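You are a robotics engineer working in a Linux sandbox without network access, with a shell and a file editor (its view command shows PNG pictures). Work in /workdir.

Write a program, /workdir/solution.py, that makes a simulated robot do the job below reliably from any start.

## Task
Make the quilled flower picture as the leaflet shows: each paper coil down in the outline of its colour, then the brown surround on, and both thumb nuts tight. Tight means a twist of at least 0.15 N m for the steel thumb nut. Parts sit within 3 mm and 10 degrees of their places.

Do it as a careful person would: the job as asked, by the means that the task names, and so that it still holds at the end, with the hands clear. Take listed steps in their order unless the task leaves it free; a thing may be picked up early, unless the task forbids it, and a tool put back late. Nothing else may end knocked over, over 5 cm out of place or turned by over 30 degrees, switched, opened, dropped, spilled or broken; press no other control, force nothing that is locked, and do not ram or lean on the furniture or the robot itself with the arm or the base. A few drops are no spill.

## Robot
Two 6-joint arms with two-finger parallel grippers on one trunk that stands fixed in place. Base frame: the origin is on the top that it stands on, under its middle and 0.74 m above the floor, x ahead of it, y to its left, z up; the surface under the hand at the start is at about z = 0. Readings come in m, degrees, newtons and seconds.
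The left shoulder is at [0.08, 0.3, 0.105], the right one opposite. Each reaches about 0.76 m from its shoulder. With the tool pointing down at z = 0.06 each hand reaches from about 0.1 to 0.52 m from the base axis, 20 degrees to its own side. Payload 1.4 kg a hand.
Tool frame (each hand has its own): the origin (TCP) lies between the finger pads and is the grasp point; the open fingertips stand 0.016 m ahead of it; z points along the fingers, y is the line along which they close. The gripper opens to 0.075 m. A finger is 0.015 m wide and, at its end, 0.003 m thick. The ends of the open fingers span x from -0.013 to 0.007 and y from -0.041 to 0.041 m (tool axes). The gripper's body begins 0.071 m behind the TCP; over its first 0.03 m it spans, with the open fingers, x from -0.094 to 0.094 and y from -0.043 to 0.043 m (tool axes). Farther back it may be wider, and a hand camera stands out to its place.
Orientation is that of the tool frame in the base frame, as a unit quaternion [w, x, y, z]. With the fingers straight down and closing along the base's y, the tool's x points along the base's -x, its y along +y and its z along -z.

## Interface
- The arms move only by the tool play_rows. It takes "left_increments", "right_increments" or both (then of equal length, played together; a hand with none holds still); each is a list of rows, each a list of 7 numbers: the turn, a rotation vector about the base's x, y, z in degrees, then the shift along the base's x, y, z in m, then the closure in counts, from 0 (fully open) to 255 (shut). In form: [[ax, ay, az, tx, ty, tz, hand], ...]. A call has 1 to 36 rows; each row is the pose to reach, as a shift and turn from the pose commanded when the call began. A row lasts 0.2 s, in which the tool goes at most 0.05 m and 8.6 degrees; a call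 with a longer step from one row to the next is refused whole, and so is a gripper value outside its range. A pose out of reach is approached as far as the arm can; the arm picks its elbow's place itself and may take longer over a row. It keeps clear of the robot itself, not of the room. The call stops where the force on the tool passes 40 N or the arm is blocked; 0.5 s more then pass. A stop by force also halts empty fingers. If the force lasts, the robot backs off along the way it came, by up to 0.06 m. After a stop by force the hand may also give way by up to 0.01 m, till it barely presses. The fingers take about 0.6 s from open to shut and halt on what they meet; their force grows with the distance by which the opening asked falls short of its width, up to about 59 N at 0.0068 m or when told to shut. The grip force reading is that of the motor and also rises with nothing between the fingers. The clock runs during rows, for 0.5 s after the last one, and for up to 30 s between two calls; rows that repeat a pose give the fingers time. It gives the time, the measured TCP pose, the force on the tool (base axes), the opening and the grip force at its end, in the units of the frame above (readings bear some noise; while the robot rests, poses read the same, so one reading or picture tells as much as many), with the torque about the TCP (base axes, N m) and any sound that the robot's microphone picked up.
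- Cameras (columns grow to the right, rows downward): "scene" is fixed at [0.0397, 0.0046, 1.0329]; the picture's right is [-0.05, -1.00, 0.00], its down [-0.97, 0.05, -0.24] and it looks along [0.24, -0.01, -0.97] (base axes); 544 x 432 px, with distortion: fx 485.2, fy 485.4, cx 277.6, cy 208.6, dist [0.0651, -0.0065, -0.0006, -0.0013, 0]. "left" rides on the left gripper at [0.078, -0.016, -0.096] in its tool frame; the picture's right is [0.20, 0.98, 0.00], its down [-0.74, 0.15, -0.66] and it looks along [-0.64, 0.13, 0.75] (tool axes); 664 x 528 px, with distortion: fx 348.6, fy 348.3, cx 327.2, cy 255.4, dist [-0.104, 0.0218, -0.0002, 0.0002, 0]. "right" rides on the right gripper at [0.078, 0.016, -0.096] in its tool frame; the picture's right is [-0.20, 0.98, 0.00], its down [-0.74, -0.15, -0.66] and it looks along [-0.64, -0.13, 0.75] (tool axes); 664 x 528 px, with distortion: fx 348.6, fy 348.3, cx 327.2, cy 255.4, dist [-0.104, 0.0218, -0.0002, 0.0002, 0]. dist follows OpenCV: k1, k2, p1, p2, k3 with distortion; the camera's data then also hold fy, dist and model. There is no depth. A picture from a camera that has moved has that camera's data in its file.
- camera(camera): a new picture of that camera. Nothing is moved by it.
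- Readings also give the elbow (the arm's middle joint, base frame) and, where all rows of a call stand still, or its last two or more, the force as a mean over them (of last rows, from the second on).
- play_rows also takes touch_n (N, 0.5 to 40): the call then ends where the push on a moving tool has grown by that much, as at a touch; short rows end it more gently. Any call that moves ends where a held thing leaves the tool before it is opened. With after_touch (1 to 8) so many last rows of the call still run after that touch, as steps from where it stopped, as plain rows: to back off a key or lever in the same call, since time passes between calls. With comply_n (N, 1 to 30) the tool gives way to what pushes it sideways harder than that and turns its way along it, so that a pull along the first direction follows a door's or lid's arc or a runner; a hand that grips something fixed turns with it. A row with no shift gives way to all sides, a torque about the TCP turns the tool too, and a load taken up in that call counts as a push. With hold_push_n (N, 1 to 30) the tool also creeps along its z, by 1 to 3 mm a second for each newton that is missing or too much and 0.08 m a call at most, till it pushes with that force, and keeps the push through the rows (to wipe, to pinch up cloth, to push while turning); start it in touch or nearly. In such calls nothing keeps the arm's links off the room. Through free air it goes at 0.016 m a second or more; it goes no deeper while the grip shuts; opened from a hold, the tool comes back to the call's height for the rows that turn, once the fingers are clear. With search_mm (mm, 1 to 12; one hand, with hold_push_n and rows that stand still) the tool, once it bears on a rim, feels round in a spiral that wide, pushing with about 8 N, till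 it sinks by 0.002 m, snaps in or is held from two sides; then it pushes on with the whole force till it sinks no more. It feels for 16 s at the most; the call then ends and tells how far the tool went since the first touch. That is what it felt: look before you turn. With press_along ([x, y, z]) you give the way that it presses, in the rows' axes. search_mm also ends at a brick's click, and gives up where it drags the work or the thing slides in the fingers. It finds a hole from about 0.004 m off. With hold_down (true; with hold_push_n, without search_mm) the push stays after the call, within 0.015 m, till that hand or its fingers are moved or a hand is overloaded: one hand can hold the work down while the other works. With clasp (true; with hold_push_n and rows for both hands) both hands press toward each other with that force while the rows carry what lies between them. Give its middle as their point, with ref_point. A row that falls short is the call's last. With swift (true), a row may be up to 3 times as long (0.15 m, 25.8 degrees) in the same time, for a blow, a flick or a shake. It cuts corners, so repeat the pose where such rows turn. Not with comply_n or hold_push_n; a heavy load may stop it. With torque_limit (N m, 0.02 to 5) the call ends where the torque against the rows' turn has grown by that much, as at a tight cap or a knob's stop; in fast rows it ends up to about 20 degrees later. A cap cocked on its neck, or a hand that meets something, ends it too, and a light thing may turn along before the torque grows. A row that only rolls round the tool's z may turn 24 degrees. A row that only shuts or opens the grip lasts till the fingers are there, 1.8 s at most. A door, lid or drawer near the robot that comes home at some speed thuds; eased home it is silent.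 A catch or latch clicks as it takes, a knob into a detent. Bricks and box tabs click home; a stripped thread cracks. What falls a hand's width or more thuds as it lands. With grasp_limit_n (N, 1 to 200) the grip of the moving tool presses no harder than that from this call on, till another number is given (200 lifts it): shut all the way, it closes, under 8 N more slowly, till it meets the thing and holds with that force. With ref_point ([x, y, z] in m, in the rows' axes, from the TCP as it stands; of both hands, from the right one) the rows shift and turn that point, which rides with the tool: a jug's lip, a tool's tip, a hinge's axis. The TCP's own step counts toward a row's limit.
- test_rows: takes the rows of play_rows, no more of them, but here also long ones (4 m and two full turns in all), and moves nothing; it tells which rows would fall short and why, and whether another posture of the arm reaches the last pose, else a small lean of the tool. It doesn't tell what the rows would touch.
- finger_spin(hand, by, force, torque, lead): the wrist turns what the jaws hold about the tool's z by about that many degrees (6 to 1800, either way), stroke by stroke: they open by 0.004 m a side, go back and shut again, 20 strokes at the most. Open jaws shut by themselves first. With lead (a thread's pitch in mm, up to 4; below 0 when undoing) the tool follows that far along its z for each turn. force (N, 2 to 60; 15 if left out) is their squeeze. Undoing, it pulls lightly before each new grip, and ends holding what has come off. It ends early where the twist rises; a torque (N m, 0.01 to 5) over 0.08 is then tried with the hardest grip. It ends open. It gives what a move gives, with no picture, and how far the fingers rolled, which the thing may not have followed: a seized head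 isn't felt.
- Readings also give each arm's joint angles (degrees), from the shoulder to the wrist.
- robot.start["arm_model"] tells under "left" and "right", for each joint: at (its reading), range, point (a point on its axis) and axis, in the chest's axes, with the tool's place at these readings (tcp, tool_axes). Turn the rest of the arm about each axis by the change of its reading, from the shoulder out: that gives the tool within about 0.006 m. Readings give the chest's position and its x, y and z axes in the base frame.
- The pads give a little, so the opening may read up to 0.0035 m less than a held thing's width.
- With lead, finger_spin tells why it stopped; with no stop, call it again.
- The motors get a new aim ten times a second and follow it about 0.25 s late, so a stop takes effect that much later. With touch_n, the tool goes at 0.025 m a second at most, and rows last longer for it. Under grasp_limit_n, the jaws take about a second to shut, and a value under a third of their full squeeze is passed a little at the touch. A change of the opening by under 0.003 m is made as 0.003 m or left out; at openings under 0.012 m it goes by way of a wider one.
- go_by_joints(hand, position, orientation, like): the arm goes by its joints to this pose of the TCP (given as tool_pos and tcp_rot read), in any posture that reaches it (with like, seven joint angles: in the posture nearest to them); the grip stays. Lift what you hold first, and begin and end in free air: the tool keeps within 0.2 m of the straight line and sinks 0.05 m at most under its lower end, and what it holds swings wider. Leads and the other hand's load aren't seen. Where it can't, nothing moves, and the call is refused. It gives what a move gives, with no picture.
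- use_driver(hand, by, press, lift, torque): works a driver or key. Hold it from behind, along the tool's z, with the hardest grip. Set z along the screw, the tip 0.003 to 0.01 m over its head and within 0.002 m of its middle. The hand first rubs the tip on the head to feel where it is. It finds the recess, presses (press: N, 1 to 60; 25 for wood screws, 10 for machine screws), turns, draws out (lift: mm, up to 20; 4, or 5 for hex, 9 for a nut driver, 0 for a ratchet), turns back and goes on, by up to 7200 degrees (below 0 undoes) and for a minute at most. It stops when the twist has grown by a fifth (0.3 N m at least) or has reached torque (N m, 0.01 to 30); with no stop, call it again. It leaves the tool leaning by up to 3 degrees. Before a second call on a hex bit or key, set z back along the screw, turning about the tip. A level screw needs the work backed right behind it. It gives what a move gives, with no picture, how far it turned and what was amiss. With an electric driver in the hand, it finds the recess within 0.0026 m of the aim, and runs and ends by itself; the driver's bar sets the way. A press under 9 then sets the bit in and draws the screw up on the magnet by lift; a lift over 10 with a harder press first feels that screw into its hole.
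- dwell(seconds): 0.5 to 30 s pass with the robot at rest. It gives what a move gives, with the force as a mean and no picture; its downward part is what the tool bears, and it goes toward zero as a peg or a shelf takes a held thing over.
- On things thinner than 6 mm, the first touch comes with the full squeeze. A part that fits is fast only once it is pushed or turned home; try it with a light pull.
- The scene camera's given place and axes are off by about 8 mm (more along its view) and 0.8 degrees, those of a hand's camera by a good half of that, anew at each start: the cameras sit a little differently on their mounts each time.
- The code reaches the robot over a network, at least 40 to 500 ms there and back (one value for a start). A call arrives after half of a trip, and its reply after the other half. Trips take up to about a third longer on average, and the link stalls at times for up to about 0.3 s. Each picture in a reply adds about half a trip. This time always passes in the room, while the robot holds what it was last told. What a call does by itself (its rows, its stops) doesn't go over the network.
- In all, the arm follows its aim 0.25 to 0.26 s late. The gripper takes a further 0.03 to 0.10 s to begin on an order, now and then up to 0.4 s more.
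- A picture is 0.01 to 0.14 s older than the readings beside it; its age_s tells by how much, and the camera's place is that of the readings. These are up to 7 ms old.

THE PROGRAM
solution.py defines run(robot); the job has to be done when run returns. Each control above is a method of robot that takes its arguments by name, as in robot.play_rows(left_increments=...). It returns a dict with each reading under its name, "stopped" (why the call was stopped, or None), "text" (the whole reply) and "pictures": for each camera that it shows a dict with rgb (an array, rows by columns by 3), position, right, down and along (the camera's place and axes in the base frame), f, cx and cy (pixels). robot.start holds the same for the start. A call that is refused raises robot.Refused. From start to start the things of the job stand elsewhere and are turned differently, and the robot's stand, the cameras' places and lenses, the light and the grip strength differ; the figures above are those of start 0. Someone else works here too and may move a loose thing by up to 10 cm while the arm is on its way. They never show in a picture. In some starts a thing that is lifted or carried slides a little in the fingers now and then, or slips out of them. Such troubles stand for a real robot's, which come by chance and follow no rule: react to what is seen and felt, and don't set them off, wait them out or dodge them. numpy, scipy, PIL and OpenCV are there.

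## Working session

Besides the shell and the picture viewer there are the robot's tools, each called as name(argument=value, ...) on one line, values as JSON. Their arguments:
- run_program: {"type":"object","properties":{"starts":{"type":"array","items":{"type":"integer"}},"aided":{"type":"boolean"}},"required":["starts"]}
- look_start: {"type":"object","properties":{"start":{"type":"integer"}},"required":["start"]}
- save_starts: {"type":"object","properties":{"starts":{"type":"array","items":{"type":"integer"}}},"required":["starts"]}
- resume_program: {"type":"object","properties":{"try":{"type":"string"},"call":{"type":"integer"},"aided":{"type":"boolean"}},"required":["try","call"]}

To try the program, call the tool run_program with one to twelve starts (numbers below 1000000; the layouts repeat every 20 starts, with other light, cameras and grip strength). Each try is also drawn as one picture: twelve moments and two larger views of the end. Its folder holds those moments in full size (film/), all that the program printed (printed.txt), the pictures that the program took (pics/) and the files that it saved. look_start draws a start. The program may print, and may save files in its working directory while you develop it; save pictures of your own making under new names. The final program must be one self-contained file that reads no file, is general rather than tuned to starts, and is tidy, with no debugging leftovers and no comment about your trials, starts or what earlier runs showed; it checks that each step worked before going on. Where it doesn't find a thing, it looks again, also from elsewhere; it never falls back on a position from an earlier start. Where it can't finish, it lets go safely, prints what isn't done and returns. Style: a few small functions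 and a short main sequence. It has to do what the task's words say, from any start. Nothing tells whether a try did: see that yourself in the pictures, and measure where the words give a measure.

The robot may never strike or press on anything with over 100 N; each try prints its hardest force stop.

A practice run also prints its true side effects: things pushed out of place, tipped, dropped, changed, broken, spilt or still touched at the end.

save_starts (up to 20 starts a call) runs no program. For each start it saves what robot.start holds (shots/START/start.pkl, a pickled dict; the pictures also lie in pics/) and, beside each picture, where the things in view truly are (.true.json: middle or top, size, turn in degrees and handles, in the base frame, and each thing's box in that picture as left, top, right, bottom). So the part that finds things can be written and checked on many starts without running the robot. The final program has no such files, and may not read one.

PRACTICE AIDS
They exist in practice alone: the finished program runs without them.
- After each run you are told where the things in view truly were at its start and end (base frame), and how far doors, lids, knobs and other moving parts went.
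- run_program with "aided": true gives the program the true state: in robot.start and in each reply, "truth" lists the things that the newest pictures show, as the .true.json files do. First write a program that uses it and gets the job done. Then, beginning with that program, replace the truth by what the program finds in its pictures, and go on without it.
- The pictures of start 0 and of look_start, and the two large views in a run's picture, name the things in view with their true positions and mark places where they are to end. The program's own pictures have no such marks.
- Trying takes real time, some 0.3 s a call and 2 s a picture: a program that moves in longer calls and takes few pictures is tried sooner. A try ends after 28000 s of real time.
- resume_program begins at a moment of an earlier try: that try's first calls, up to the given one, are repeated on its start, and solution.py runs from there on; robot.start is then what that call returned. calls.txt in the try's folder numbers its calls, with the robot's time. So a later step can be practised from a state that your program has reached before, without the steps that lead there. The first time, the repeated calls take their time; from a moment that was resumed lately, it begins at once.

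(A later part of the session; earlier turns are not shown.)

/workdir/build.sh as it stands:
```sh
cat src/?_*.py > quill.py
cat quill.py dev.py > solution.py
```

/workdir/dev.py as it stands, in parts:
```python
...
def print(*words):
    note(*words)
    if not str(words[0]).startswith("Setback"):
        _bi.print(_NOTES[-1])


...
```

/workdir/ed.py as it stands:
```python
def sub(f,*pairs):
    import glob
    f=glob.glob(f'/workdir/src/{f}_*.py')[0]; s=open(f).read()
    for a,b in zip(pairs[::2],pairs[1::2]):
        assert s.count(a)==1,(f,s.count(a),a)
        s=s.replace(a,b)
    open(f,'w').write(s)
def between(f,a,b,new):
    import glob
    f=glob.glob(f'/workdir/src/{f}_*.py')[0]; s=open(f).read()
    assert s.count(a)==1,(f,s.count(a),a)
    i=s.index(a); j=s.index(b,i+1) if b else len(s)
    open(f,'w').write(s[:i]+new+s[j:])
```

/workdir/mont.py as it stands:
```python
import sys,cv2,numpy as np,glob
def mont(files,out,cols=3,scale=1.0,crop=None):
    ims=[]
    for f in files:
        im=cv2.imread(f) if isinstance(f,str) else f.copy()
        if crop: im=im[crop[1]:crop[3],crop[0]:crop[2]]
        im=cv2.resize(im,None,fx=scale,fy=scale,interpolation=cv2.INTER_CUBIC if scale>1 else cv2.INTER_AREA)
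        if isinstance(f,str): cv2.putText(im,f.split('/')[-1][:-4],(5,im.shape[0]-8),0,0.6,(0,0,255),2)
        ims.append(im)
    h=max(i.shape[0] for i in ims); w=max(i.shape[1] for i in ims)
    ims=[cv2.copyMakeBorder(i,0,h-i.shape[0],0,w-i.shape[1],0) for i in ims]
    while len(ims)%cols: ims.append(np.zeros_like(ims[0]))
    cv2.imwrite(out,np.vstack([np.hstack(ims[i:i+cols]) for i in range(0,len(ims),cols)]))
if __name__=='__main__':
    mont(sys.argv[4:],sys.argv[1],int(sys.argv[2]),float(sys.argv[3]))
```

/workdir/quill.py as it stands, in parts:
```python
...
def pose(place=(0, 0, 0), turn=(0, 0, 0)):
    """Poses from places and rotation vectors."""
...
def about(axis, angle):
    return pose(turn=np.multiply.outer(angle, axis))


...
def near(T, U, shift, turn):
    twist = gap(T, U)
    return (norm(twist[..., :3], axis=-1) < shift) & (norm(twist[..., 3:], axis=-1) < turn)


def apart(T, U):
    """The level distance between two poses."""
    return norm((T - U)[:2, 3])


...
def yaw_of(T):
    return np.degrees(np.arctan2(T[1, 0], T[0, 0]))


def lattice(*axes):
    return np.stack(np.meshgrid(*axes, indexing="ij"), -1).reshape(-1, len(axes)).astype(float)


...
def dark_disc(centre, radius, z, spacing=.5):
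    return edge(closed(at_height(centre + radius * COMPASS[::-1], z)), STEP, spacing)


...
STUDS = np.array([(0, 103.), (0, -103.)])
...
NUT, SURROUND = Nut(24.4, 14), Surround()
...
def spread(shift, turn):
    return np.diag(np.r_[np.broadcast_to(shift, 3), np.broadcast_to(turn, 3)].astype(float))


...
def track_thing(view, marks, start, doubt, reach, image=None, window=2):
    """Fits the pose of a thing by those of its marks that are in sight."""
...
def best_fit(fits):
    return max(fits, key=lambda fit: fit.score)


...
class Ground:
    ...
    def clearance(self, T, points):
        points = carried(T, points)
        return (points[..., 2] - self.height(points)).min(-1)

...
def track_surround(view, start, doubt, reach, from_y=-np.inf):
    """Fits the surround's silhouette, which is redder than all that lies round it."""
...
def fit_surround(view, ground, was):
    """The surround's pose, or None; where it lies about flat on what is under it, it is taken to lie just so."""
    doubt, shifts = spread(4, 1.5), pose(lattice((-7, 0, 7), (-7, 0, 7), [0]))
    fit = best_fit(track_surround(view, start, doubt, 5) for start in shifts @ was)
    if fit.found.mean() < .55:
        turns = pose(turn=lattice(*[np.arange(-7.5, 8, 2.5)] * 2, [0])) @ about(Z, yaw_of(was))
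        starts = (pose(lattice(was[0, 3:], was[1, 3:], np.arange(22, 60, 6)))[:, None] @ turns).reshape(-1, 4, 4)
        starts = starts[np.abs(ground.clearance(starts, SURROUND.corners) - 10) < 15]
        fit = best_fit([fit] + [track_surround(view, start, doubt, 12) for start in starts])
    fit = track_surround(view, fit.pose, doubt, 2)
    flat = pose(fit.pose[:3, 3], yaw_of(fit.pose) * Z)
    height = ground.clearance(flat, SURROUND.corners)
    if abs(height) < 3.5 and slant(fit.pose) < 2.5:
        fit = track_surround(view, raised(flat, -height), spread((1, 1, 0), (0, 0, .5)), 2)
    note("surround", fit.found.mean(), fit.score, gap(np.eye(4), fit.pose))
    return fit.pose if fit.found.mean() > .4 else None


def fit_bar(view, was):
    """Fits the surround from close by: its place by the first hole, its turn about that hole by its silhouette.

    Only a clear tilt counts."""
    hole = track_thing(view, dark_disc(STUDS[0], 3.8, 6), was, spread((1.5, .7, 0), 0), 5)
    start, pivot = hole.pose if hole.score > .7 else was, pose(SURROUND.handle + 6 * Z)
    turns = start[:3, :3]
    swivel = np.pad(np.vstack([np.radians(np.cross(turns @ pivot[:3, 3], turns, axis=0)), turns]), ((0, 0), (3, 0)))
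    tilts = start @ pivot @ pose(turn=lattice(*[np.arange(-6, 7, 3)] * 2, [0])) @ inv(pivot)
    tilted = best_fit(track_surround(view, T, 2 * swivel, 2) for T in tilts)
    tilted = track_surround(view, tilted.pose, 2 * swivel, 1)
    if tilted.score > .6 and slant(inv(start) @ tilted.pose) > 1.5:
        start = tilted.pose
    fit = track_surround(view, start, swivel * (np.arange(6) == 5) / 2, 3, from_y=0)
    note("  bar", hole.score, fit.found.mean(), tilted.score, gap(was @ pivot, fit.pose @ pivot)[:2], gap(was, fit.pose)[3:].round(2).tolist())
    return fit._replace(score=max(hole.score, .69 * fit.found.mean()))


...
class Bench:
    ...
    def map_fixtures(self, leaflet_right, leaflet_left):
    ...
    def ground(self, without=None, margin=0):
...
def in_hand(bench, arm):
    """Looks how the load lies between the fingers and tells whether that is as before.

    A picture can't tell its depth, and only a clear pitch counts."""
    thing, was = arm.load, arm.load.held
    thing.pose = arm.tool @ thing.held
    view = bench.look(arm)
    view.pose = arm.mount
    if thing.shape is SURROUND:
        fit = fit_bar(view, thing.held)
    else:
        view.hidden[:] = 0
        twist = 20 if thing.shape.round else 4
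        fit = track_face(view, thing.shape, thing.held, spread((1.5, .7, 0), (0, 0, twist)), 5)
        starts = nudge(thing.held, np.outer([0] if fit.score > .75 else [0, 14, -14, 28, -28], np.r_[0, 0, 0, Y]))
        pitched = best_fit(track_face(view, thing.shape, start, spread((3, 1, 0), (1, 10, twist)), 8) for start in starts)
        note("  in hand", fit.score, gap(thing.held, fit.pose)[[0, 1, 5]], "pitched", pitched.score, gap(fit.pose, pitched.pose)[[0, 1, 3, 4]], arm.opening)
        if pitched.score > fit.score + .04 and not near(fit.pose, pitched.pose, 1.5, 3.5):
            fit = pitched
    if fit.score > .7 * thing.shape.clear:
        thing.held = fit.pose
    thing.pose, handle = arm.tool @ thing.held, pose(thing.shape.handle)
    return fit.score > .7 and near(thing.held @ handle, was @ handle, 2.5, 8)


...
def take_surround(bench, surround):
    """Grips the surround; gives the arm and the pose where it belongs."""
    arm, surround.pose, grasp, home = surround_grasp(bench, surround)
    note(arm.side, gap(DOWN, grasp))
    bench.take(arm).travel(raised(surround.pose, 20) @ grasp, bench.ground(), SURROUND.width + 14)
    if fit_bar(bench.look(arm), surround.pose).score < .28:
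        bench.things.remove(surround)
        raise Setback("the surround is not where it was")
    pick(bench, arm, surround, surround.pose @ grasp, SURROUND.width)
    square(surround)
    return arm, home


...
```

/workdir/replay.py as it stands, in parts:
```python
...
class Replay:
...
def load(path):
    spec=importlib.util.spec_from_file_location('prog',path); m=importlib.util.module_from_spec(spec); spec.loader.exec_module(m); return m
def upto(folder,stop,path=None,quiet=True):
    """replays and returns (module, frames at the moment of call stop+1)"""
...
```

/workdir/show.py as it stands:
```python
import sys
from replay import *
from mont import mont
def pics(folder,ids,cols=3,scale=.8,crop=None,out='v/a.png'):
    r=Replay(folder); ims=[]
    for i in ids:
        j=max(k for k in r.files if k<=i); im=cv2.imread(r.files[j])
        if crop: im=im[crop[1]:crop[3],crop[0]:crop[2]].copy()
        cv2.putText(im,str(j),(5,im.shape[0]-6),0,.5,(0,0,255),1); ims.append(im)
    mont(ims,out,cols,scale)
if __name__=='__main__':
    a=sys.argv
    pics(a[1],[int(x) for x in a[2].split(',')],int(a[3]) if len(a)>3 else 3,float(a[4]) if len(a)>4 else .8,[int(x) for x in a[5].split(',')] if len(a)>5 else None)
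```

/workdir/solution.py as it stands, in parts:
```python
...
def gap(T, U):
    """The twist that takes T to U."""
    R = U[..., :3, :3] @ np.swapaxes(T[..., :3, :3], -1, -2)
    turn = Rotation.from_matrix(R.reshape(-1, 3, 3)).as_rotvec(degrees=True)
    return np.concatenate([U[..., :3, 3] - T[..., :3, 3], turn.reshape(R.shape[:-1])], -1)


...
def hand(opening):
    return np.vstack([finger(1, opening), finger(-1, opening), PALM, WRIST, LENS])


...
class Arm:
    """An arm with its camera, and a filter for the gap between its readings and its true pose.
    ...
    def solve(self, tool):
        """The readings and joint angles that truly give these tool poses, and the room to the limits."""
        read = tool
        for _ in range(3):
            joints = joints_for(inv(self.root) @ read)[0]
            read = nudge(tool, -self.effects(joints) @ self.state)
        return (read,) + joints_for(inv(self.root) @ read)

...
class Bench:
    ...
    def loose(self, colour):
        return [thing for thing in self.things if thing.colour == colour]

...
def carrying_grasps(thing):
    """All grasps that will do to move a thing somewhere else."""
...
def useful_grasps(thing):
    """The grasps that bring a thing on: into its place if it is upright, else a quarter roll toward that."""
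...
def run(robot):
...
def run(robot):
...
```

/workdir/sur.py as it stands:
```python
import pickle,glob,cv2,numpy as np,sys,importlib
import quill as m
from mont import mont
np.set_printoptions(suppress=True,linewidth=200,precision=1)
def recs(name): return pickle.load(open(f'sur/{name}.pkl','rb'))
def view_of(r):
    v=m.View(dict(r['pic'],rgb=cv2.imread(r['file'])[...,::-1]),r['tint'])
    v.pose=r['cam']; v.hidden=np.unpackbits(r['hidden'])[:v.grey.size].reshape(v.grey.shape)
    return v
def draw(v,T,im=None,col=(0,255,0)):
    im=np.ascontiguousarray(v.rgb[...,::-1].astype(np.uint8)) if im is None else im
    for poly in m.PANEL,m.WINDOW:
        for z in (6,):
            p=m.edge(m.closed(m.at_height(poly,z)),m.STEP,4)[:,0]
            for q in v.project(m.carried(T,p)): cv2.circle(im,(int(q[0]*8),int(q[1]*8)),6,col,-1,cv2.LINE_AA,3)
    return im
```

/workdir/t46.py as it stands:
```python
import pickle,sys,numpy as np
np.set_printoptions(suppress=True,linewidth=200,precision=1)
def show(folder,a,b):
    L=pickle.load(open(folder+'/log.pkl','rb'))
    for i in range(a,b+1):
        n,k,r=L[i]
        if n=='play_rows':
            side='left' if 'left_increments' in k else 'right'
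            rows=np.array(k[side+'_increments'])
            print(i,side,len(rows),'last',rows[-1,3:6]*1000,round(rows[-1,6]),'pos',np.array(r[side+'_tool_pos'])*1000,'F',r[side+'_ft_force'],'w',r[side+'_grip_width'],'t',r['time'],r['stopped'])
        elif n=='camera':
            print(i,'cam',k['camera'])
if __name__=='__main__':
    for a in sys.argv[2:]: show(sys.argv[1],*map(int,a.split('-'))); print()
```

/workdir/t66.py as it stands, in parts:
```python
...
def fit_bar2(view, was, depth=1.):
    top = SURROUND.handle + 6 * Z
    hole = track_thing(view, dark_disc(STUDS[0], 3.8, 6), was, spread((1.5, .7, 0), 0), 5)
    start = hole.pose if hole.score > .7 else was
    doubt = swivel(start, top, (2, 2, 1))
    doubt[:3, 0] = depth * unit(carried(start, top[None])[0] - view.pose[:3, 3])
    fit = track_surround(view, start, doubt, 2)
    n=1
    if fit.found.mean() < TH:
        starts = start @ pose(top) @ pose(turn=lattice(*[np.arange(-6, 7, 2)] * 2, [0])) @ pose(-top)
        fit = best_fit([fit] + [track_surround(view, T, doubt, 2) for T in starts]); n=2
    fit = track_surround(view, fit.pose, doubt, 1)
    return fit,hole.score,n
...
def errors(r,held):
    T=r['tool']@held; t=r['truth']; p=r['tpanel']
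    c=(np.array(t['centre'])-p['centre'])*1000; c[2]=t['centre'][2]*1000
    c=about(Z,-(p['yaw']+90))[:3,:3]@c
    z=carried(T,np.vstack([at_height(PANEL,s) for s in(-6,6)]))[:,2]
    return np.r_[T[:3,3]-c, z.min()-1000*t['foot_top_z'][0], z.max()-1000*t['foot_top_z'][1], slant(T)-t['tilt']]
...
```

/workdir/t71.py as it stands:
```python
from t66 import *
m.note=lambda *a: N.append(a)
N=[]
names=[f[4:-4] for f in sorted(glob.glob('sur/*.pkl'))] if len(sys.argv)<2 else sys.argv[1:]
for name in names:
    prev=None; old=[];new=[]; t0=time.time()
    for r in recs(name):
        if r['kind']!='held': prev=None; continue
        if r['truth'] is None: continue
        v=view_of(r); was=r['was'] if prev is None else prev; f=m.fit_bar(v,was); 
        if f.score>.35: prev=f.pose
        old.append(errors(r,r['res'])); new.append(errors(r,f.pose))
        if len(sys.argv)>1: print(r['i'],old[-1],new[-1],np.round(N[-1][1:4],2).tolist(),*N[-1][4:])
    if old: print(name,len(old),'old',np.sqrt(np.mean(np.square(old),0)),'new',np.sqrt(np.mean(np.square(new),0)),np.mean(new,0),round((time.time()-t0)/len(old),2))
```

```bash
cd /workdir; python - <<'E'
from ed import *
sub('d','''    return fit._replace(score=max(hole.score, .69 * fit.found.mean()))''','''    return fit._replace(score=tilted.score)''',
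 'was, spread((1.5, .7, 0), 0), 5)\n    start, pivot','was, spread((1.5, .7, 0), 0), 12)\n    start, pivot','tilted.pose) > 1.5','tilted.pose) > 1.8')
sub('g','return fit.score > .7 and near(thing.held @ handle','return fit.score > .45 and near(thing.held @ handle','surround.pose).score < .28:','surround.pose).score < .45:')
E
sh build.sh; cat > t73.py <<'E'
from t66 import *
N=[]; m.note=lambda *a: N.append(a)
class B(m.Bench):
    def __init__(s):
        s.base=pose((-300,0,0)); s.arms=[]; s.things=[]; s.placed={}; s.map_fixtures(-450,450)
g=B().ground()
diff=0;n=0;S=[]
for name in [f[4:-4] for f in sorted(glob.glob('sur/*.pkl'))]:
    for r in recs(name):
        if r['truth'] is None: continue
        v=view_of(r)
        if r['kind']=='lying':
            T=m.fit_surround(v,g,r['was']); r['tool']=np.eye(4)
            print(name,r['i'],'tilt',r['truth']['tilt'],'foot',r['truth']['foot_top_z'][0],'old',None if r['res'] is None else errors(r,r['res']),'new',None if T is None else errors(r,T),np.round(N[-1][1:3],2).tolist())
        else:
            a,b=[track_thing(v, dark_disc(STUDS[0], 3.8, 6), r['was'], spread((1.5, .7, 0), 0), k) for k in (5,12)]
            n+=1; diff+=(a.score>.7)!=(b.score>.7) or (a.score>.7 and apart(a.pose,b.pose)>.3)
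            if r['kind']=='bar': S.append(round(m.fit_bar(v,r['was']).score,2))
print(n,diff,S)
E
python t73.py
```

```text
015_start3 354 tilt 0 foot 0.024 old [0.1 0.6 0.  0.  0.  0. ] new [0.2 1.  0.  0.  0.  0. ] [0.86, 0.68]
015_start3 436 tilt 0 foot 0.028 old [-0.6  0.3  0.   0.   0.   0. ] new [-0.5  0.3  0.   0.   0.   0. ] [0.64, 0.78]
015_start5 346 tilt 0 foot 0.024 old [0.1 0.7 0.  0.  0.  0. ] new [0.1 1.1 0.  0.  0.  0. ] [0.83, 0.7]
015_start5 432 tilt 3 foot 0.028 old [-0.8 -3.5 -0.6 -0.9 -1.2 -0.5] new [-0.4 -2.   4.8 10.4 -1.8 -2.9] [0.68, 0.7]
015_start5 435 tilt 3 foot 0.028 old [-0.5 -0.4  0.6 -0.1  0.3  0.2] new [-0.4  0.   0.7 -0.   0.5  0.4] [0.76, 0.75]
015_start5 517 tilt 0 foot 0.028 old [0.3 0.1 0.  0.  0.  0. ] new [0.2 0.1 0.  0.  0.  0. ] [0.71, 0.79]
017_start12 322 tilt 0 foot 0.024 old [0.1 0.7 0.  0.  0.  0. ] new [0.1 1.1 0.  0.  0.  0. ] [0.82, 0.69]
017_start12 393 tilt 0 foot 0.028 old [0.3 0.3 0.  0.  0.  0. ] new [0.3 0.3 0.  0.  0.  0. ] [0.88, 0.76]
017_start8 442 tilt 0 foot 0.024 old [-0.5 -0.3  1.1 -0.8  3.   0.7] new [0.3 0.6 0.  0.  0.  0. ] [0.78, 0.64]
017_start8 518 tilt 1 foot 0.024 old [-0.  -0.7 -0.   0.1 -0.2 -0.2] new [-0.1 -0.7  0.2  0.6 -0.3 -0.2] [0.81, 0.73]
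017_start8 579 tilt 8 foot 0.016 old [ 7.5 -9.2 -9.3 -9.9 -8.7 -0.9] new [-0.2  0.4  0.3  0.7 -0.2 -0.2] [0.76, 0.62]
017_start8 582 tilt 8 foot 0.016 old [  4.1 -11.1  -9.6 -10.8  -8.5  -1.5] new [-0.7 -0.8  0.4  0.3  0.5 -0.1] [0.77, 0.65]
017_start8 585 tilt 8 foot 0.016 old [  4.  -10.9  -9.5 -10.8  -8.3  -1.4] new [-0.8 -0.5  0.4  0.3  0.6 -0. ] [0.8, 0.64]
017_start8 588 tilt 8 foot 0.016 old [  4.3 -10.1  -9.8 -10.8  -8.7  -1.5] new [-0.6  0.1  0.4  0.3  0.6 -0.1] [0.81, 0.66]
017_start8 591 tilt 8 foot 0.016 old [  5.   -9.9 -10.  -11.4  -8.6  -1.4] new [ 0.2  0.4  0.   0.2 -0.1 -0.1] [0.78, 0.63]
017_start8 594 tilt 8 foot 0.016 old [  4.9  -9.8  -9.7 -11.   -8.4  -1.4] new [ 0.   0.5  0.3  0.4  0.1 -0.1] [0.79, 0.66]
017_start8 597 tilt 8 foot 0.016 old [  4.8 -10.2  -9.9 -11.2  -8.6  -1.4] new [-0.2  0.2  0.2  0.3  0.2 -0.1] [0.8, 0.65]
019_start10 276 tilt 0 foot 0.024 old [-0.   0.7  0.   0.   0.   0. ] new [0.  1.1 0.  0.  0.  0. ] [0.89, 0.75]
019_start10 318 tilt 0 foot 0.028 old [-0.6  0.3  0.   0.   0.   0. ] new [-0.6  0.4  0.   0.   0.   0. ] [0.85, 0.84]
019_start11 359 tilt 0 foot 0.024 old [0.1 0.6 0.  0.  0.  0. ] new [0.2 0.8 0.  0.  0.  0. ] [0.82, 0.68]
019_start11 408 tilt 0 foot 0.028 old [0.2 2.1 0.  0.  0.  0. ] new [0.2 0.1 0.  0.  0.  0. ] [0.67, 0.77]
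019_start14 346 tilt 0 foot 0.024 old [0.1 0.7 0.  0.  0.  0. ] new [0.2 0.6 0.  0.  0.  0. ] [0.82, 0.66]
019_start14 381 tilt 0 foot 0.028 old [-0.4  0.4  0.   0.   0.   0. ] new [-0.4  0.4  0.   0.   0.   0. ] [0.73, 0.81]
019_start15 406 tilt 0 foot 0.024 old [0.1 1.4 0.  0.  0.  0. ] new [0.  0.8 0.  0.  0.  0. ] [0.66, 0.64]
019_start15 442 tilt 0 foot 0.028 old [0.2 0.6 0.  0.  0.  0. ] new [0.2 0.6 0.  0.  0.  0. ] [0.68, 0.81]
019_start16 300 tilt 0 foot 0.024 old [0.2 0.6 0.  0.  0.  0. ] new [0.2 1.  0.  0.  0.  0. ] [0.85, 0.71]
019_start16 369 tilt 0 foot 0.028 old [-0.2  0.2  0.   0.   0.   0. ] new [-0.2  0.2  0.   0.   0.   0. ] [0.83, 0.78]
019_start17 330 tilt 0 foot 0.024 old [-0.   0.7  0.   0.   0.   0. ] new [0.  0.9 0.  0.  0.  0. ] [0.88, 0.7]
019_start17 444 tilt 0 foot 0.04 old [ 0.3  2.3 -3.9 -8.2  0.3  2. ] new [-0.4  0.9  0.8  0.5  1.1  0.1] [0.78, 0.75]
019_start17 447 tilt 0 foot 0.04 old [-2.2  1.9  2.7  1.7  3.7  0.4] new [-0.2  0.9  1.   0.3  1.7  0.3] [0.81, 0.76]
019_start17 585 tilt 0 foot 0.028 old [-0.7  0.5  0.   0.   0.   0. ] new [-0.7  0.5  0.   0.   0.   0. ] [0.59, 0.72]
019_start18 343 tilt 0 foot 0.024 old [0.3 0.8 0.  0.  0.  0. ] new [0.3 0.7 0.  0.  0.  0. ] [0.79, 0.63]
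019_start18 401 tilt 0 foot 0.028 old [0.4 0.5 0.  0.  0.  0. ] new [0.4 0.3 0.  0.  0.  0. ] [0.76, 0.79]
019_start19 363 tilt 0 foot 0.024 old [0.  0.8 0.  0.  0.  0. ] new [0.1 1.2 0.  0.  0.  0. ] [0.77, 0.69]
019_start19 453 tilt 0 foot 0.028 old [-0.3 -0.2  0.   0.   0.   0. ] new [-0.3 -0.3  0.   0.   0.   0. ] [0.85, 0.77]
019_start2 403 tilt 0 foot 0.024 old [-0.3  1.3  0.   0.   0.   0. ] new [-0.3  0.6  0.   0.   0.   0. ] [0.72, 0.66]
019_start2 449 tilt 0 foot 0.028 old [0.1 0.3 0.  0.  0.  0. ] new [0.  0.3 0.  0.  0.  0. ] [0.78, 0.75]
019_start7 348 tilt 0 foot 0.024 old [0.2 1.2 0.  0.  0.  0. ] new [0.3 0.9 0.  0.  0.  0. ] [0.66, 0.64]
019_start7 469 tilt 0 foot 0.024 old [-0.2  0.1  0.   0.   0.   0. ] new [-0.1  0.1  0.   0.   0.   0. ] [0.66, 0.58]
019_start7 556 tilt 3 foot 0.028 old [-2.8 -0.7  1.1  0.1  1.1 -0.3] new [-2.1 -0.4  1.   0.2  0.8 -0.2] [0.87, 0.8]
019_start7 559 tilt 3 foot 0.028 old [-3.2 -0.7  1.2 -0.   1.5 -0.3] new [-2.4 -0.5  1.1  0.1  1.2 -0.2] [0.85, 0.82]
019_start7 565 tilt 3 foot 0.028 old [ 4.   2.  -4.7 -5.9 -4.5  0. ] new [ 5.   1.7 -6.  -6.8 -6.2 -0.3] [0.57, 0.62]
019_start7 623 tilt 0 foot 0.024 old [-0.  1.  0.  0.  0.  0.] new [-0.1  0.4  0.   0.   0.   0. ] [0.7, 0.6]
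019_start7 667 tilt 0 foot 0.028 old [-0.1 -0.3  0.   0.   0.   0. ] new [-0.1 -0.3  0.   0.   0.   0. ] [0.89, 0.82]
019_start9 373 tilt 0 foot 0.024 old [-0.   0.7  0.   0.   0.   0. ] new [0.  0.8 0.  0.  0.  0. ] [0.89, 0.64]
019_start9 476 tilt 7 foot 0.028 old [-0.5  1.6  1.  -0.4  2.4  0.6] new [-0.6  1.1  1.1  0.4  1.8  0.3] [0.8, 0.79]
019_start9 479 tilt 7 foot 0.028 old [-0.5 -0.2  0.3  1.  -0.3 -0.1] new [-0.5  0.   0.4  0.8 -0.1 -0.1] [0.78, 0.75]
019_start9 574 tilt 7 foot 0.028 old [-0.3 -2.5 -0.9  1.2 -3.  -0.7] new [-0.8  0.7  1.5  1.5  1.6  0.2] [0.8, 0.75]
019_start9 577 tilt 7 foot 0.028 old [-0.5 -0.2  0.5  0.9  0.1 -0. ] new [-0.5  0.4  0.8  0.4  1.3  0.3] [0.82, 0.74]
019_start9 675 tilt 0 foot 0.04 old [ 10.3  -9.8 -12.  -12.  -12.    0. ] new [  8.8   1.9  -7.4 -11.1  -3.6   1.6] [0.59, 0.54]
019_start9 678 tilt 0 foot 0.04 old [ 5.2 -6.6 -7.2 -9.7 -4.7  0.9] new [ 11.2  -4.3  -9.3 -17.4  -1.2   3. ] [0.71, 0.54]
019_start9 686 tilt 0 foot 0.04 old [ 5.6  2.6 -5.1 -7.3 -2.9  0.8] new [  9.4   2.   -8.3 -11.3  -5.4   1.5] [0.6, 0.53]
019_start9 704 tilt 0 foot 0.024 old [0.8 0.8 0.  0.  0.  0. ] new [0.8 0.8 0.  0.  0.  0. ] [0.86, 0.65]
019_start9 805 tilt 3 foot 0.028 old [-0.1  2.4  1.3  1.4  0.3 -0.4] new [-0.6  1.2  1.2  0.9  0.4  0.1] [0.9, 0.77]
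019_start9 880 tilt 3 foot 0.028 old [ 0.5  2.7  1.1  1.2 -0.  -0.5] new [ 0.1  1.8  1.   0.9  0.  -0.2] [0.87, 0.75]
019_start9 958 tilt 0 foot 0.028 old [-0.3  0.6  0.   0.   0.   0. ] new [-0.3  0.6  0.   0.   0.   0. ] [0.79, 0.77]
829 10 [np.float64(0.62), np.float64(0.58), np.float64(0.78), np.float64(0.56), np.float64(0.56), np.float64(0.64), np.float64(0.61), np.float64(0.55), np.float64(0.62), np.float64(0.62), np.float64(0.53), np.float64(0.59), np.float64(0.69), np.float64(0.59), np.float64(0.59), np.float64(0.56), np.float64(0.51), np.float64(0.5), np.float64(0.7), np.float64(0.47), np.float64(0.58), np.float64(0.56), np.float64(0.76), np.float64(0.71), np.float64(0.22), np.float64(0.61), np.float64(0.59), np.float64(0.64)]
```

```bash
cd /workdir; python - <<'E'
from ed import *
sub('d','''    return fit._replace(score=tilted.score)''','''    return fit._replace(score=max(hole.score, tilted.score))''',
 'np.arange(-6, 7, 3)] * 2, [0])) @ inv(pivot)','np.arange(-12, 13, 3)] * 2, [0])) @ inv(pivot)','tilted.score > .6 and','tilted.score > .45 and')
between('d','    doubt, shifts = spread(4, 1.5), pose(lattice((-7, 0, 7)','    flat = pose(fit.pose[:3, 3], yaw_of(fit.pose) * Z)\n    height = ground.clearance(flat, SURROUND','''    doubt, shifts = spread(4, 1.5), pose(lattice((-7, 0, 7), (-7, 0, 7), [0]))
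    fit = best_fit(track_surround(view, start, doubt, 5) for start in shifts @ was)
    turns = pose(turn=lattice(*[np.arange(-7.5, 8, 2.5)] * 2, [0])) @ about(Z, yaw_of(was))
    starts = (pose(lattice(was[0, 3:], was[1, 3:], np.arange(22, 60, 6)))[:, None] @ turns).reshape(-1, 4, 4)
    starts = starts[np.abs(ground.clearance(starts, SURROUND.corners) - 10) < 15]
    fit = best_fit([fit] + [track_surround(view, start, doubt, 12) for start in starts])
    fit = track_surround(view, fit.pose, doubt, 2)
''')
sub('g','return fit.score > .45 and near(thing.held @ handle','return fit.score > .6 and near(thing.held @ handle')
E
sh build.sh; time python t73.py | sed -e 's/old.*new//' | awk '{print}' | cut -c1-110 | awk 'NR%2==1 || /foot 0.04|tilt [1-9]/'; python t71.py
```

```text
015_start3 354 tilt 0 foot 0.024  [0.2 1.  0.  0.  0.  0. ] [0.86, 0.68]
015_start5 346 tilt 0 foot 0.024  [0.1 1.1 0.  0.  0.  0. ] [0.83, 0.7]
015_start5 432 tilt 3 foot 0.028  [-0.3  0.1  0.7 -0.1  0.5  0.4] [0.73, 0.76]
015_start5 435 tilt 3 foot 0.028  [-0.4  0.   0.7 -0.   0.5  0.4] [0.76, 0.75]
017_start12 322 tilt 0 foot 0.024  [0.1 1.1 0.  0.  0.  0. ] [0.82, 0.69]
017_start8 442 tilt 0 foot 0.024  [0.3 0.6 0.  0.  0.  0. ] [0.78, 0.64]
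017_start8 518 tilt 1 foot 0.024  [-0.1 -0.7  0.2  0.6 -0.3 -0.2] [0.81, 0.73]
017_start8 579 tilt 8 foot 0.016  [-0.2  0.4  0.3  0.7 -0.2 -0.2] [0.76, 0.62]
017_start8 582 tilt 8 foot 0.016  [-0.7 -0.8  0.4  0.3  0.5 -0.1] [0.77, 0.65]
017_start8 585 tilt 8 foot 0.016  [-0.8 -0.5  0.4  0.3  0.6 -0. ] [0.8, 0.64]
017_start8 588 tilt 8 foot 0.016  [-0.6  0.1  0.4  0.3  0.6 -0.1] [0.81, 0.66]
017_start8 591 tilt 8 foot 0.016  [ 0.2  0.4  0.   0.2 -0.1 -0.1] [0.78, 0.63]
017_start8 594 tilt 8 foot 0.016  [ 0.   0.5  0.3  0.4  0.1 -0.1] [0.79, 0.66]
017_start8 597 tilt 8 foot 0.016  [-0.2  0.2  0.2  0.3  0.2 -0.1] [0.8, 0.65]
019_start10 318 tilt 0 foot 0.028  [-0.6  0.4  0.   0.   0.   0. ] [0.85, 0.84]
019_start11 408 tilt 0 foot 0.028  [0.2 0.1 0.  0.  0.  0. ] [0.67, 0.77]
019_start14 381 tilt 0 foot 0.028  [-0.4  0.4  0.   0.   0.   0. ] [0.73, 0.81]
019_start15 442 tilt 0 foot 0.028  [0.2 0.6 0.  0.  0.  0. ] [0.68, 0.81]
019_start16 369 tilt 0 foot 0.028  [-0.2  0.2  0.   0.   0.   0. ] [0.83, 0.78]
019_start17 444 tilt 0 foot 0.04  [-0.4  0.9  0.8  0.5  1.1  0.1] [0.78, 0.75]
019_start17 447 tilt 0 foot 0.04  [-0.2  0.9  1.   0.3  1.7  0.3] [0.82, 0.76]
019_start17 585 tilt 0 foot 0.028  [-0.7  0.5  0.   0.   0.   0. ] [0.59, 0.72]
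019_start18 401 tilt 0 foot 0.028  [0.4 0.3 0.  0.  0.  0. ] [0.76, 0.79]
019_start19 453 tilt 0 foot 0.028  [-0.3 -0.2  0.   0.   0.   0. ] [0.84, 0.77]
019_start2 449 tilt 0 foot 0.028  [0.  0.3 0.  0.  0.  0. ] [0.78, 0.75]
019_start7 469 tilt 0 foot 0.024  [-0.1  0.1  0.   0.   0.   0. ] [0.67, 0.58]
019_start7 556 tilt 3 foot 0.028  [-2.1 -0.5  1.   0.2  0.8 -0.2] [0.86, 0.8]
019_start7 559 tilt 3 foot 0.028  [-2.4 -0.4  1.2  0.1  1.3 -0.2] [0.86, 0.82]
019_start7 565 tilt 3 foot 0.028  [-1.6 -0.3  0.9  0.4  0.5 -0.2] [0.88, 0.79]
019_start7 623 tilt 0 foot 0.024  [-0.1  0.4  0.   0.   0.   0. ] [0.7, 0.6]
019_start9 373 tilt 0 foot 0.024  [0.  0.8 0.  0.  0.  0. ] [0.89, 0.64]
019_start9 476 tilt 7 foot 0.028  [-0.6  1.1  1.1  0.4  1.8  0.3] [0.8, 0.79]
019_start9 479 tilt 7 foot 0.028  [-0.5  0.   0.4  0.8 -0.1 -0.1] [0.78, 0.75]
019_start9 574 tilt 7 foot 0.028  [-0.8  0.7  1.5  1.5  1.5  0.2] [0.8, 0.75]
019_start9 577 tilt 7 foot 0.028  [-0.5  0.4  0.8  0.4  1.3  0.3] [0.82, 0.74]
019_start9 675 tilt 0 foot 0.04  [-0.1  1.3  1.2  0.4  2.   0.3] [0.91, 0.75]
019_start9 678 tilt 0 foot 0.04  [-0.1 -1.2  3.6 -2.   9.1  2.7] [0.62, 0.64]
019_start9 686 tilt 0 foot 0.04  [-0.7  0.9  1.1  0.7  1.5  0.2] [0.86, 0.74]
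019_start9 704 tilt 0 foot 0.024  [0.8 0.8 0.  0.  0.  0. ] [0.86, 0.65]
019_start9 805 tilt 3 foot 0.028  [-0.6  1.2  1.2  1.   0.4  0.1] [0.9, 0.77]
019_start9 880 tilt 3 foot 0.028  [ 0.1  1.8  1.   1.   0.  -0.2] [0.88, 0.75]
829 10 [np.float64(0.99), np.float64(0.99), np.float64(0.78), np.float64(1.0), np.float64(0.99), np.float64(0.
Still running in the background as job /tmp/bash_jobs.1000/544f10a025e2 (pid 9209).
real	2m33.563s
user	2m33.989s
sys	0m1.408s
```

```bash
cd /workdir; grep -n -B8 -A12 "can't be grasped" runs/019_start2/notes.txt | cut -c1-150; grep -B26 -A6 "keeps catching" runs/019_start15/notes.txt | grep -v "in hand" | cut -c1-130
```

```text
211-[533]   turned 49.29 0 [-0.2 -0.  -0.5  1.1] [3.6, -0.6, 1.8] 0.04
212-[540]   turned 48.76 0 [-0.3 -0.4 -0.4  1.1] [0.8, -1.0, 0.5] 0.06
213-[547]   turned 49.62 0 [ 0.3  1.  -0.3  0.9] [1.6, -0.9, 0.3] 0.04
214-[554]   turned 47.97 0 [-0.   0.1 -0.3  0.7] [4.3, -3.4, 0.1] 0.07
215-[560]   turned 47.7 0 [-0.2  0.2 -0.7  0.7] [2.7, -4.2, 2.1] 0.11
216-[566]   turned 47.51 1 [-1.2  0.7 -0.  46.6] [-1.8, 1.4, -0.8] -0.1
217-[572]   turned 46.77 2 [ -1.5  -2.5   0.4 154. ] [3.5, -1.0, 2.1] -0.25
218-[575]   flower [3.5 1.6]
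219:[577] Setback: the steel part can't be grasped
220-[578]   flower [3.1 1.8]
221-[584]   close 0.94 [-0.5 -0.2  0.5  0.   0.  -6.5]
222-[584] steel left final [194.7 105.   23. ] 0 tilt 0
223-[588]   gripped [-0.   0.5 -0.5] [ 0.2 -0.1 -0.3]
224-[590]   in hand 0.87 [ 0.1  0.1 16. ] pitched 0.87 [ 0.2  0.  -0.4  1.9] 23.2
225-[592]   in hand 0.99 [-0.   0.2  7.5] pitched 0.97 [ 0.2 -0.   0.1  1.6] 23.2
226-[592]    off 61.5 [-0.1 -0.5 -0.1] [-0.1 -0.5 -0.1] [-0.7, -0.7, 0.2]
227-[594]   in hand 0.98 [-0.  -0.   0.3] pitched 0.97 [ 0.2 -0.   0.1  1.8] 23.2
228-[594]    off 53.0 [ 0.3 -0.2  0.4] [ 0.3 -0.2  0.4] [-0.2, -1.0, 2.6]
229-[598] inspect steel True [-0.1 -0.6 -0.4] 0.0
230-[603]   turned 52.82 0 [-0.8 -0.3 -0.1  0.6] [2.6, -4.8, 3.4] 0.11
231-[609]   turned 52.14 0 [-0.2  0.   0.2  0.5] [2.0, -4.6, 6.3] 0.08
[481]    off 61.5 [ 1.  -0.6 -0.4] [ 1.  -0.6 -0.4] [1.7, -0.4, -0.7]
[483]    off 53.0 [ 0.7 -1.3  5.5] [ 0.7 -1.3  5.4] [3.4, -1.5, 11.6]
[483]   caught 0.12
[485]    off 61.5 [ 0.7 -1.  -0.4] [ 0.7 -1.  -0.4] [-1.5, -0.2, -0.8]
[487]    off 61.5 [ 0.9 -0.7  0.3] [ 0.9 -0.7  0.2] [-2.4, 0.1, -1.2]
[489]    off 61.5 [ 1.3 -0.3 -0. ] [ 1.3 -0.3 -0. ] [2.5, -1.4, 0.7]
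[491]    off 61.5 [ 1.3 -0.2 -0. ] [ 1.3 -0.2 -0. ] [2.0, -1.4, 0.6]
[493]    off 53.0 [ 1.3 -1.4  5.6] [ 1.3 -1.4  5.6] [3.2, -1.7, 14.6]
[493]   caught -0.05
[495]    off 61.5 [ 0.8 -0.9 -1.5] [ 0.8 -0.9 -1.6] [-1.5, -0.4, -1.2]
[497]    off 61.5 [ 1.  -0.6 -0.3] [ 1.  -0.6 -0.4] [-0.9, -1.2, -1.9]
[499]    off 61.5 [ 1.  -0.5 -0.2] [ 1.  -0.5 -0.3] [1.0, -0.4, -0.5]
[501]    off 61.5 [ 1.4 -0.1  0.4] [ 1.4 -0.1  0.4] [-2.0, 0.0, -1.2]
[503]    off 53.0 [ 2.3 -1.5  5.7] [ 2.3 -1.5  5.7] [3.2, -2.1, 13.0]
[503]   caught -0.13
[503] Setback: keeps catching
[512]   close 0.99 [-0.4  0.5  0.9  0.   0.  -2. ]
[512] steel left final [ -73.2 -158.9   23. ] 0 tilt 0
[516]   gripped [-0.8  0.5 -0.1] [ 0.1  0.1 -0.1]
[520]    off 61.5 [-1.   0.5  0.3] [-1.   0.5  0.3] [0.6, -0.1, 0.5]
```

```bash
sleep 200; cat /tmp/bash_jobs.1000/544f10a025e2/stdout | tail -15
```

```text
015_start3 36 old [1.9 0.5 1.3 0.4 2.3 0.6] new [1.2 0.5 1.3 2.4 3.9 1.3] [-1.1  0.5 -0.7 -0.6 -0.7 -0.1] 0.51
015_start5 74 old [1.9 0.4 0.8 0.7 1.3 0.4] new [1.8 0.4 1.9 1.6 5.2 1.3] [-1.6  0.3  0.5 -0.4  1.5  0.4] 0.5
017_start12 30 old [1.5 0.4 0.6 0.7 0.8 0.3] new [0.9 0.4 0.6 0.7 0.8 0.3] [-0.8  0.3 -0.4 -0.4 -0.3  0.2] 0.45
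017_start8 57 old [ 6.8  4.   9.3 18.5  2.4  5.2] new [3.7 6.8 5.2 5.  6.2 1. ] [-3.1 -5.1  3.4  3.3  3.5  0.4] 0.47
019_start10 14 old [0.9 0.4 0.3 0.3 0.3 0.3] new [1.2 0.4 0.3 0.2 0.3 0.3] [-1.2  0.3 -0.1 -0.   0.   0. ] 0.5
019_start11 18 old [1.3 0.4 0.4 0.2 0.4 0.3] new [1.1 0.4 0.4 0.2 0.4 0.3] [-1.   0.2 -0.1  0.  -0.2 -0.1] 0.54
019_start14 11 old [1.3 0.4 0.3 0.4 0.4 0.3] new [1.  0.4 0.3 0.4 0.4 0.3] [-1.   0.2 -0.1 -0.1  0.4  0.1] 0.54
019_start15 11 old [0.8 0.3 0.2 0.5 0.3 0.4] new [0.9 0.3 0.2 0.5 0.3 0.4] [-0.9  0.1 -0.1 -0.3  0.1  0.3] 0.53
019_start16 28 old [1.3 0.5 0.8 0.6 1.4 0.5] new [1.3 0.5 0.8 0.5 1.4 0.5] [-1.3  0.4 -0.3 -0.1 -0.6 -0. ] 0.52
019_start17 114 old [4.  0.5 2.2 4.6 3.8 1.3] new [3.8 0.5 3.1 2.8 5.7 1.5] [-3.1  0.2  1.4  0.6  2.3  0.4] 0.52
019_start18 22 old [1.  0.4 0.2 0.3 0.5 0.4] new [1.  0.4 0.2 0.3 0.5 0.4] [-1.   0.3  0.  -0.1  0.4  0.1] 0.54
019_start19 38 old [1.2 0.5 0.5 0.4 0.6 0.4] new [1.1 0.5 0.5 0.4 0.6 0.4] [-1.   0.3 -0.2 -0.3 -0.3  0.1] 0.5
019_start2 16 old [1.1 0.6 0.4 0.3 0.4 0.3] new [1.2 0.6 0.4 0.3 0.4 0.3] [-1.2  0.4 -0.1 -0.1  0.2  0. ] 0.5
019_start7 124 old [5.9 0.9 7.6 8.3 7.4 1.1] new [3.2 1.  4.5 2.8 7.2 1.6] [-2.1 -0.5  2.   0.1  4.   0.9] 0.61
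019_start9 208 old [2.7 0.6 3.3 3.8 9.2 2.4] new [1.6 0.6 1.5 1.7 2.8 0.8] [-1.3  0.4  0.5  0.   0.9  0.2] 0.72
```

```bash
cd /workdir; cat replay.py | head -60; cat t61.py
```

```text
import pickle, numpy as np, cv2, glob, sys, importlib.util
class Done(BaseException): pass
class Replay:
    replay=True
    class Refused(Exception): pass
    def __init__(self, folder, stop=10**9):
        self.folder=folder; self.entries=pickle.load(open(folder+'/log.pkl','rb')); self.i=0; self.stop=stop
        files=sorted((f for f in glob.glob(folder+'/pics/*.png') if '/000_' not in f),key=lambda f:int(f.split('/')[-1].split('_')[0]))
        self.files=dict(zip([i for i,e in enumerate(self.entries) if e[0]=='camera'],files))
        self.start=self.reply(0)
    def reply(self,i):
        r=self.entries[i][2]
        if isinstance(r,str): raise self.Refused(r)
        r=dict(r)
        if r.get('pictures'):
            r['pictures']={k:dict(p,rgb=cv2.imread(self.files[i] if i else f'{self.folder}/pics/000_{k}.png')[...,::-1]) for k,p in r['pictures'].items()}
        return r
    def __getattr__(self,name):
        def call(**kw):
            self.i+=1
            if self.i>=len(self.entries) or self.i>self.stop: raise Done()
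            n,k,_=self.entries[self.i]
            if n!=name or k.get('camera')!=kw.get('camera'): print('DIVERGED at',self.i,n,name); raise Done()
            return self.reply(self.i)
        return call
def load(path):
    spec=importlib.util.spec_from_file_location('prog',path); m=importlib.util.module_from_spec(spec); spec.loader.exec_module(m); return m
def upto(folder,stop,path=None,quiet=True):
    """replays and returns (module, frames at the moment of call stop+1)"""
    m=load(path or folder+'/solution.py'); r=Replay(folder,stop)
    import io,contextlib
    try:
        with contextlib.redirect_stdout(io.StringIO() if quiet else sys.stdout): m.run(r)
    except Done as e:
        tb=e.__traceback__; frames={}
        while tb: frames[tb.tb_frame.f_code.co_name]=tb.tb_frame.f_locals; tb=tb.tb_next
        return m,frames
    return m,None
from replay import *
np.set_printoptions(suppress=True,linewidth=200,precision=1)
folder,stop=sys.argv[1],int(sys.argv[2])
m,fr=upto(folder,stop)
print(list(fr))
a=fr['approach']; bench,thing=a['bench'],a['thing']
print(thing.colour,m.gap(np.eye(4),thing.pose),'base',(np.linalg.inv(bench.base)@thing.pose)[:3,3])
ground=bench.ground(thing,2)
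u=m.useful_grasps(thing)
for arm in bench.arms:
    tools=thing.pose@u.tools
    for i,t in enumerate(tools):
        if u.costs[i]==np.inf: continue
        out=[]
        for T in t,t@m.pose(-m.RUN_UP*m.Z):
            _,j,room=arm.solve(T)
            pts=m.carried(T,m.hand(u.width+12)); c=pts[:,2]-ground.height(pts)
            out+=[j.round(),round(room),round(c.min()),m.hand(u.width+12)[c.argmin()].round(),int(ground.height(pts)[c.argmin()])]
        print(arm.side,i,*out)
print([ (round(p[0]),p[1].side) for p in m.ranked_picks(bench,thing,m.carrying_grasps(thing))][:12])
```

```bash
cd /workdir; cat > t74.py <<'E'
from replay import *
import io,contextlib
np.set_printoptions(suppress=True,linewidth=200,precision=1)
folder,a,b=sys.argv[1],int(sys.argv[2]),int(sys.argv[3])
m=load(folder+'/solution.py'); r=Replay(folder,b); out=[]
o=m.Arm.adjust_trim
def t(arm):
    s=m.gap(arm.aim,arm.read); o(arm)
    if r.i>=a: out.append((r.i,s,arm.trim.copy()))
m.Arm.adjust_trim=t
try:
    with contextlib.redirect_stdout(io.StringIO()): m.run(r)
except Done: pass
for x in out: print(*x)
E
python t74.py runs/019_start15 455 505 &
cat > t75.py <<'E'
from replay import *
np.set_printoptions(suppress=True,linewidth=200,precision=1)
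folder,stop=sys.argv[1],int(sys.argv[2])
m,fr=upto(folder,stop)
bench=fr['persist']['bench']; thing=bench.loose('steel')[0]
print(thing.colour,m.gap(np.eye(4),thing.pose),'base',(np.linalg.inv(bench.base)@thing.pose)[:3,3],thing.rough)
ground=bench.ground(thing,2)
for u in [m.useful_grasps(thing)]+m.carrying_grasps(thing):
  for arm in bench.arms:
    tools=thing.pose@u.tools
    T=np.array([tools,tools@m.pose(-m.RUN_UP*m.Z)])
    room=arm.solve(T)[2].min(0); c=ground.clearance(T,m.hand(u.width+12)).min(0)
    print(arm.side,len(tools),'reach',(room>2.5).sum(),'clear',(c>.5).sum(),'both',((room>2.5)&(c>.5)).sum(),'best clear of reachable',c[room>2.5].max(initial=-99).round(1),'best room of clear',room[c>.5].max(initial=-99).round(1))
E
python t75.py runs/019_start2 577; wait
```

```text
456 [-5.4  1.7  5.8  0.6  0.7  0.2] [-1.4  0.8  1.7 -0.2  0.2 -0.1]
458 [-5.5  1.2  6.   0.5  0.8  0. ] [-2.1  1.   2.5 -0.1  0.3 -0.1]
460 [-5.9  1.2  6.   0.1  0.5 -0. ] [-2.9  1.1  3.2 -0.1  0.3 -0.1]
464 [ 1.5 -1.3 -1.8 -0.6 -0.4 -0.1] [-2.3  0.7  2.6 -0.3  0.2 -0.1]
466 [ 1.2 -1.  -2.3 -0.6 -0.1  0.1] [-1.9  0.3  1.7 -0.5  0.1 -0. ]
468 [ 2.1 -0.4 -1.8  0.1 -0.3 -0.1] [-1.2  0.2  1.1 -0.5  0.  -0.1]
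470 [ 2.3 -0.4 -1.2  0.  -0.3 -0. ] [-0.4  0.   0.7 -0.5 -0.1 -0.1]
474 [ 1.2 -1.  -1.  -0.  -0.3  0. ] [ 0.  -0.3  0.3 -0.5 -0.2 -0.1]
476 [ 0.9 -0.8 -0.8 -0.  -0.2 -0. ] [ 0.4 -0.6  0.  -0.5 -0.2 -0.1]
478 [ 1.1 -0.7 -0.7 -0.  -0.2 -0. ] [ 0.8 -0.8 -0.2 -0.5 -0.3 -0.1]
480 [ 0.8 -0.8 -0.3 -0.1 -0.3 -0. ] [ 1.  -1.1 -0.3 -0.6 -0.4 -0.1]
484 [ 0.7 -0.9  0.2 -0.2 -0.5  0. ] [ 1.3 -1.4 -0.2 -0.7 -0.6 -0.1]
486 [ 1.  -0.6  0.1 -0.2 -0.5  0.1] [ 1.6 -1.6 -0.2 -0.7 -0.7 -0. ]
488 [ 1.1 -0.2  0.1  0.1  0.   0. ] [ 2.  -1.7 -0.2 -0.7 -0.7 -0. ]
490 [ 1.3 -0.3 -0.  -0.  -0.   0.1] [ 2.5 -1.8 -0.2 -0.7 -0.7  0. ]
494 [ 0.7 -0.7 -0.6 -0.4 -0.4  0. ] [ 2.7 -2.1 -0.4 -0.8 -0.9  0. ]
496 [ 0.8 -0.5 -0.2 -0.4 -0.3  0.1] [ 3.  -2.2 -0.4 -1.  -1.   0.1]
498 [ 0.8 -0.6 -0.2 -0.3 -0.3  0. ] [ 3.3 -2.4 -0.5 -1.1 -1.1  0.1]
500 [ 1.1 -0.1  0.3 -0.1 -0.1  0. ] [ 3.7 -2.5 -0.4 -1.1 -1.1  0.1]
504 [-4.   2.5 -0.   0.9  0.9 -0.4] [ 2.8 -1.9 -0.4 -0.9 -0.9  0. ]
steel [-83.2 407.    2.9 -33.4   0.1   0. ] base [185.2 508.2   2.9] False
left 72 reach 48 clear 0 both 0 best clear of reachable -21.7 best room of clear -99.0
right 72 reach 0 clear 0 both 0 best clear of reachable -99.0 best room of clear -99.0
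left 144 reach 90 clear 0 both 0 best clear of reachable -19.8 best room of clear -99.0
right 144 reach 0 clear 0 both 0 best clear of reachable -99.0 best room of clear -99.0
left 144 reach 91 clear 0 both 0 best clear of reachable -15.8 best room of clear -99.0
right 144 reach 0 clear 0 both 0 best clear of reachable -99.0 best room of clear -99.0
left 144 reach 91 clear 0 both 0 best clear of reachable -11.8 best room of clear -99.0
right 144 reach 0 clear 0 both 0 best clear of reachable -99.0 best room of clear -99.0
```

```bash
cd /workdir; awk -F'[][]' '$2>=444 && $2<=470' runs/019_start15/notes.txt | cut -c1-150; python t46.py runs/019_start15 452-464 | cut -c1-200; python show.py runs/019_start2 577,575 2 1; cp v/a.png v/b.png; python show.py runs/019_start15 453,455,463 3 .8
```

```text
[447]   close 0.98 [-0.1  0.3  0.1  0.   0.  -0.7]
[447] steel left final [145.4 153.6  23. ] 0 tilt 0
[451]   gripped [ 0.4 -1.  -0.3] [ 0.4 -0.5 -0.1]
[453]   in hand 0.09 [6.6 0.4 9.3] pitched 0.44 [ 0.9 -0.9 -0.4  6.5] 23.1
[455]   in hand 0.71 [-0.2 -0.8 14.3] pitched 0.73 [ 0.1 -0.  -0.9  1. ] 23.1
[455]    off 61.5 [-5.6  0.9  6.2] [-5.6  0.9  6.3] [0.2, 0.9, 15.4]
[457]   in hand 0.77 [-0.   0.   6.3] pitched 0.74 [ 0.2  0.2 -0.6  1.8] 23.1
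[457]    off 61.5 [-5.8  1.1  6.1] [-5.8  1.1  6.2] [-2.6, 0.2, 19.1]
[459]   in hand 0.71 [0.  0.1 1. ] pitched 0.72 [0.1 0.  0.2 1.3] 23.1
[459]    off 61.5 [-5.8  1.3  6. ] [-5.8  1.3  6.1] [-1.6, 0.4, 21.2]
[461]   in hand 0.74 [  0.   -0.2 -14.3] pitched 0.75 [0.1 0.1 1.1 1.3] 23.1
[461]    off 61.5 [-6.2  0.8  6.1] [-6.2  0.8  6. ] [0.4, -0.1, 23.2]
[463]   in hand -0.0 [5.2 1.1 5. ] pitched 0.28 [-6.1  1.5 -2.4 11.1] 23.5
[463]    off 53.0 [ 1.1 -1.4  3.9] [ 1.1 -1.4  3.8] [1.2, 0.5, 18.6]
[463]   caught 1.7
[465]   in hand 0.16 [-1.8  2.1 13.1] pitched 0.35 [  8.8  -2.2   5.2 -33.9] 23.1
[465]    off 61.5 [ 0.9 -1.4 -2.8] [ 0.9 -1.4 -2.8] [-3.5, 1.9, 0.6]
[467]   in hand 0.14 [-1.6  1.8 -9.7] pitched 0.35 [1.9 0.2 0.6 9.8] 23.1
[467]    off 61.5 [ 1.2 -1.3 -2.6] [ 1.2 -1.3 -2.6] [-0.2, 0.2, 0.8]
[469]   in hand 0.24 [ -0.4  -0.7 -12. ] pitched 0.4 [ -1.6  -0.2  -0.6 -19.8] 23.1
[469]    off 61.5 [ 2.3 -0.6 -1.7] [ 2.3 -0.6 -1.7] [0.3, -0.1, 0.6]
452 left 19 last [-144.1  -46.1   51.8] 255 pos [334.6 240.6  82.6] F [2.0, -0.1, -0.2] w 0.0231 t 923.5 None
453 cam left
454 left 3 last [  6.4  -1.9 -10. ] 255 pos [335.7 239.9  77.6] F [0.2, 0.9, 15.4] w 0.0231 t 925.9 None
455 cam left
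456 left 2 last [ 0.9  0.5 -2.2] 255 pos [335.6 241.1  77. ] F [-2.6, 0.2, 19.1] w 0.0231 t 928.0 None
457 cam left
458 left 2 last [ 0.9  0.7 -1.3] 255 pos [335.7 241.5  76.7] F [-1.6, 0.4, 21.2] w 0.0231 t 930.0 None
459 cam left
460 left 2 last [ 0.8 -0.1 -0.9] 255 pos [335.4 241.6  76.6] F [0.4, -0.1, 23.2] w 0.0231 t 932.1 None
461 cam left
462 left 4 last [ 0.7 -0.2 -9.2] 255 pos [341.8 238.3  66.6] F [1.2, 0.5, 18.6] w 0.0235 t 934.6 None
463 cam left
464 left 2 last [-0.4 -0.8  7.5] 255 pos [342.3 238.2  67.8] F [-3.5, 1.9, 0.6] w 0.0231 t 936.8 None
```

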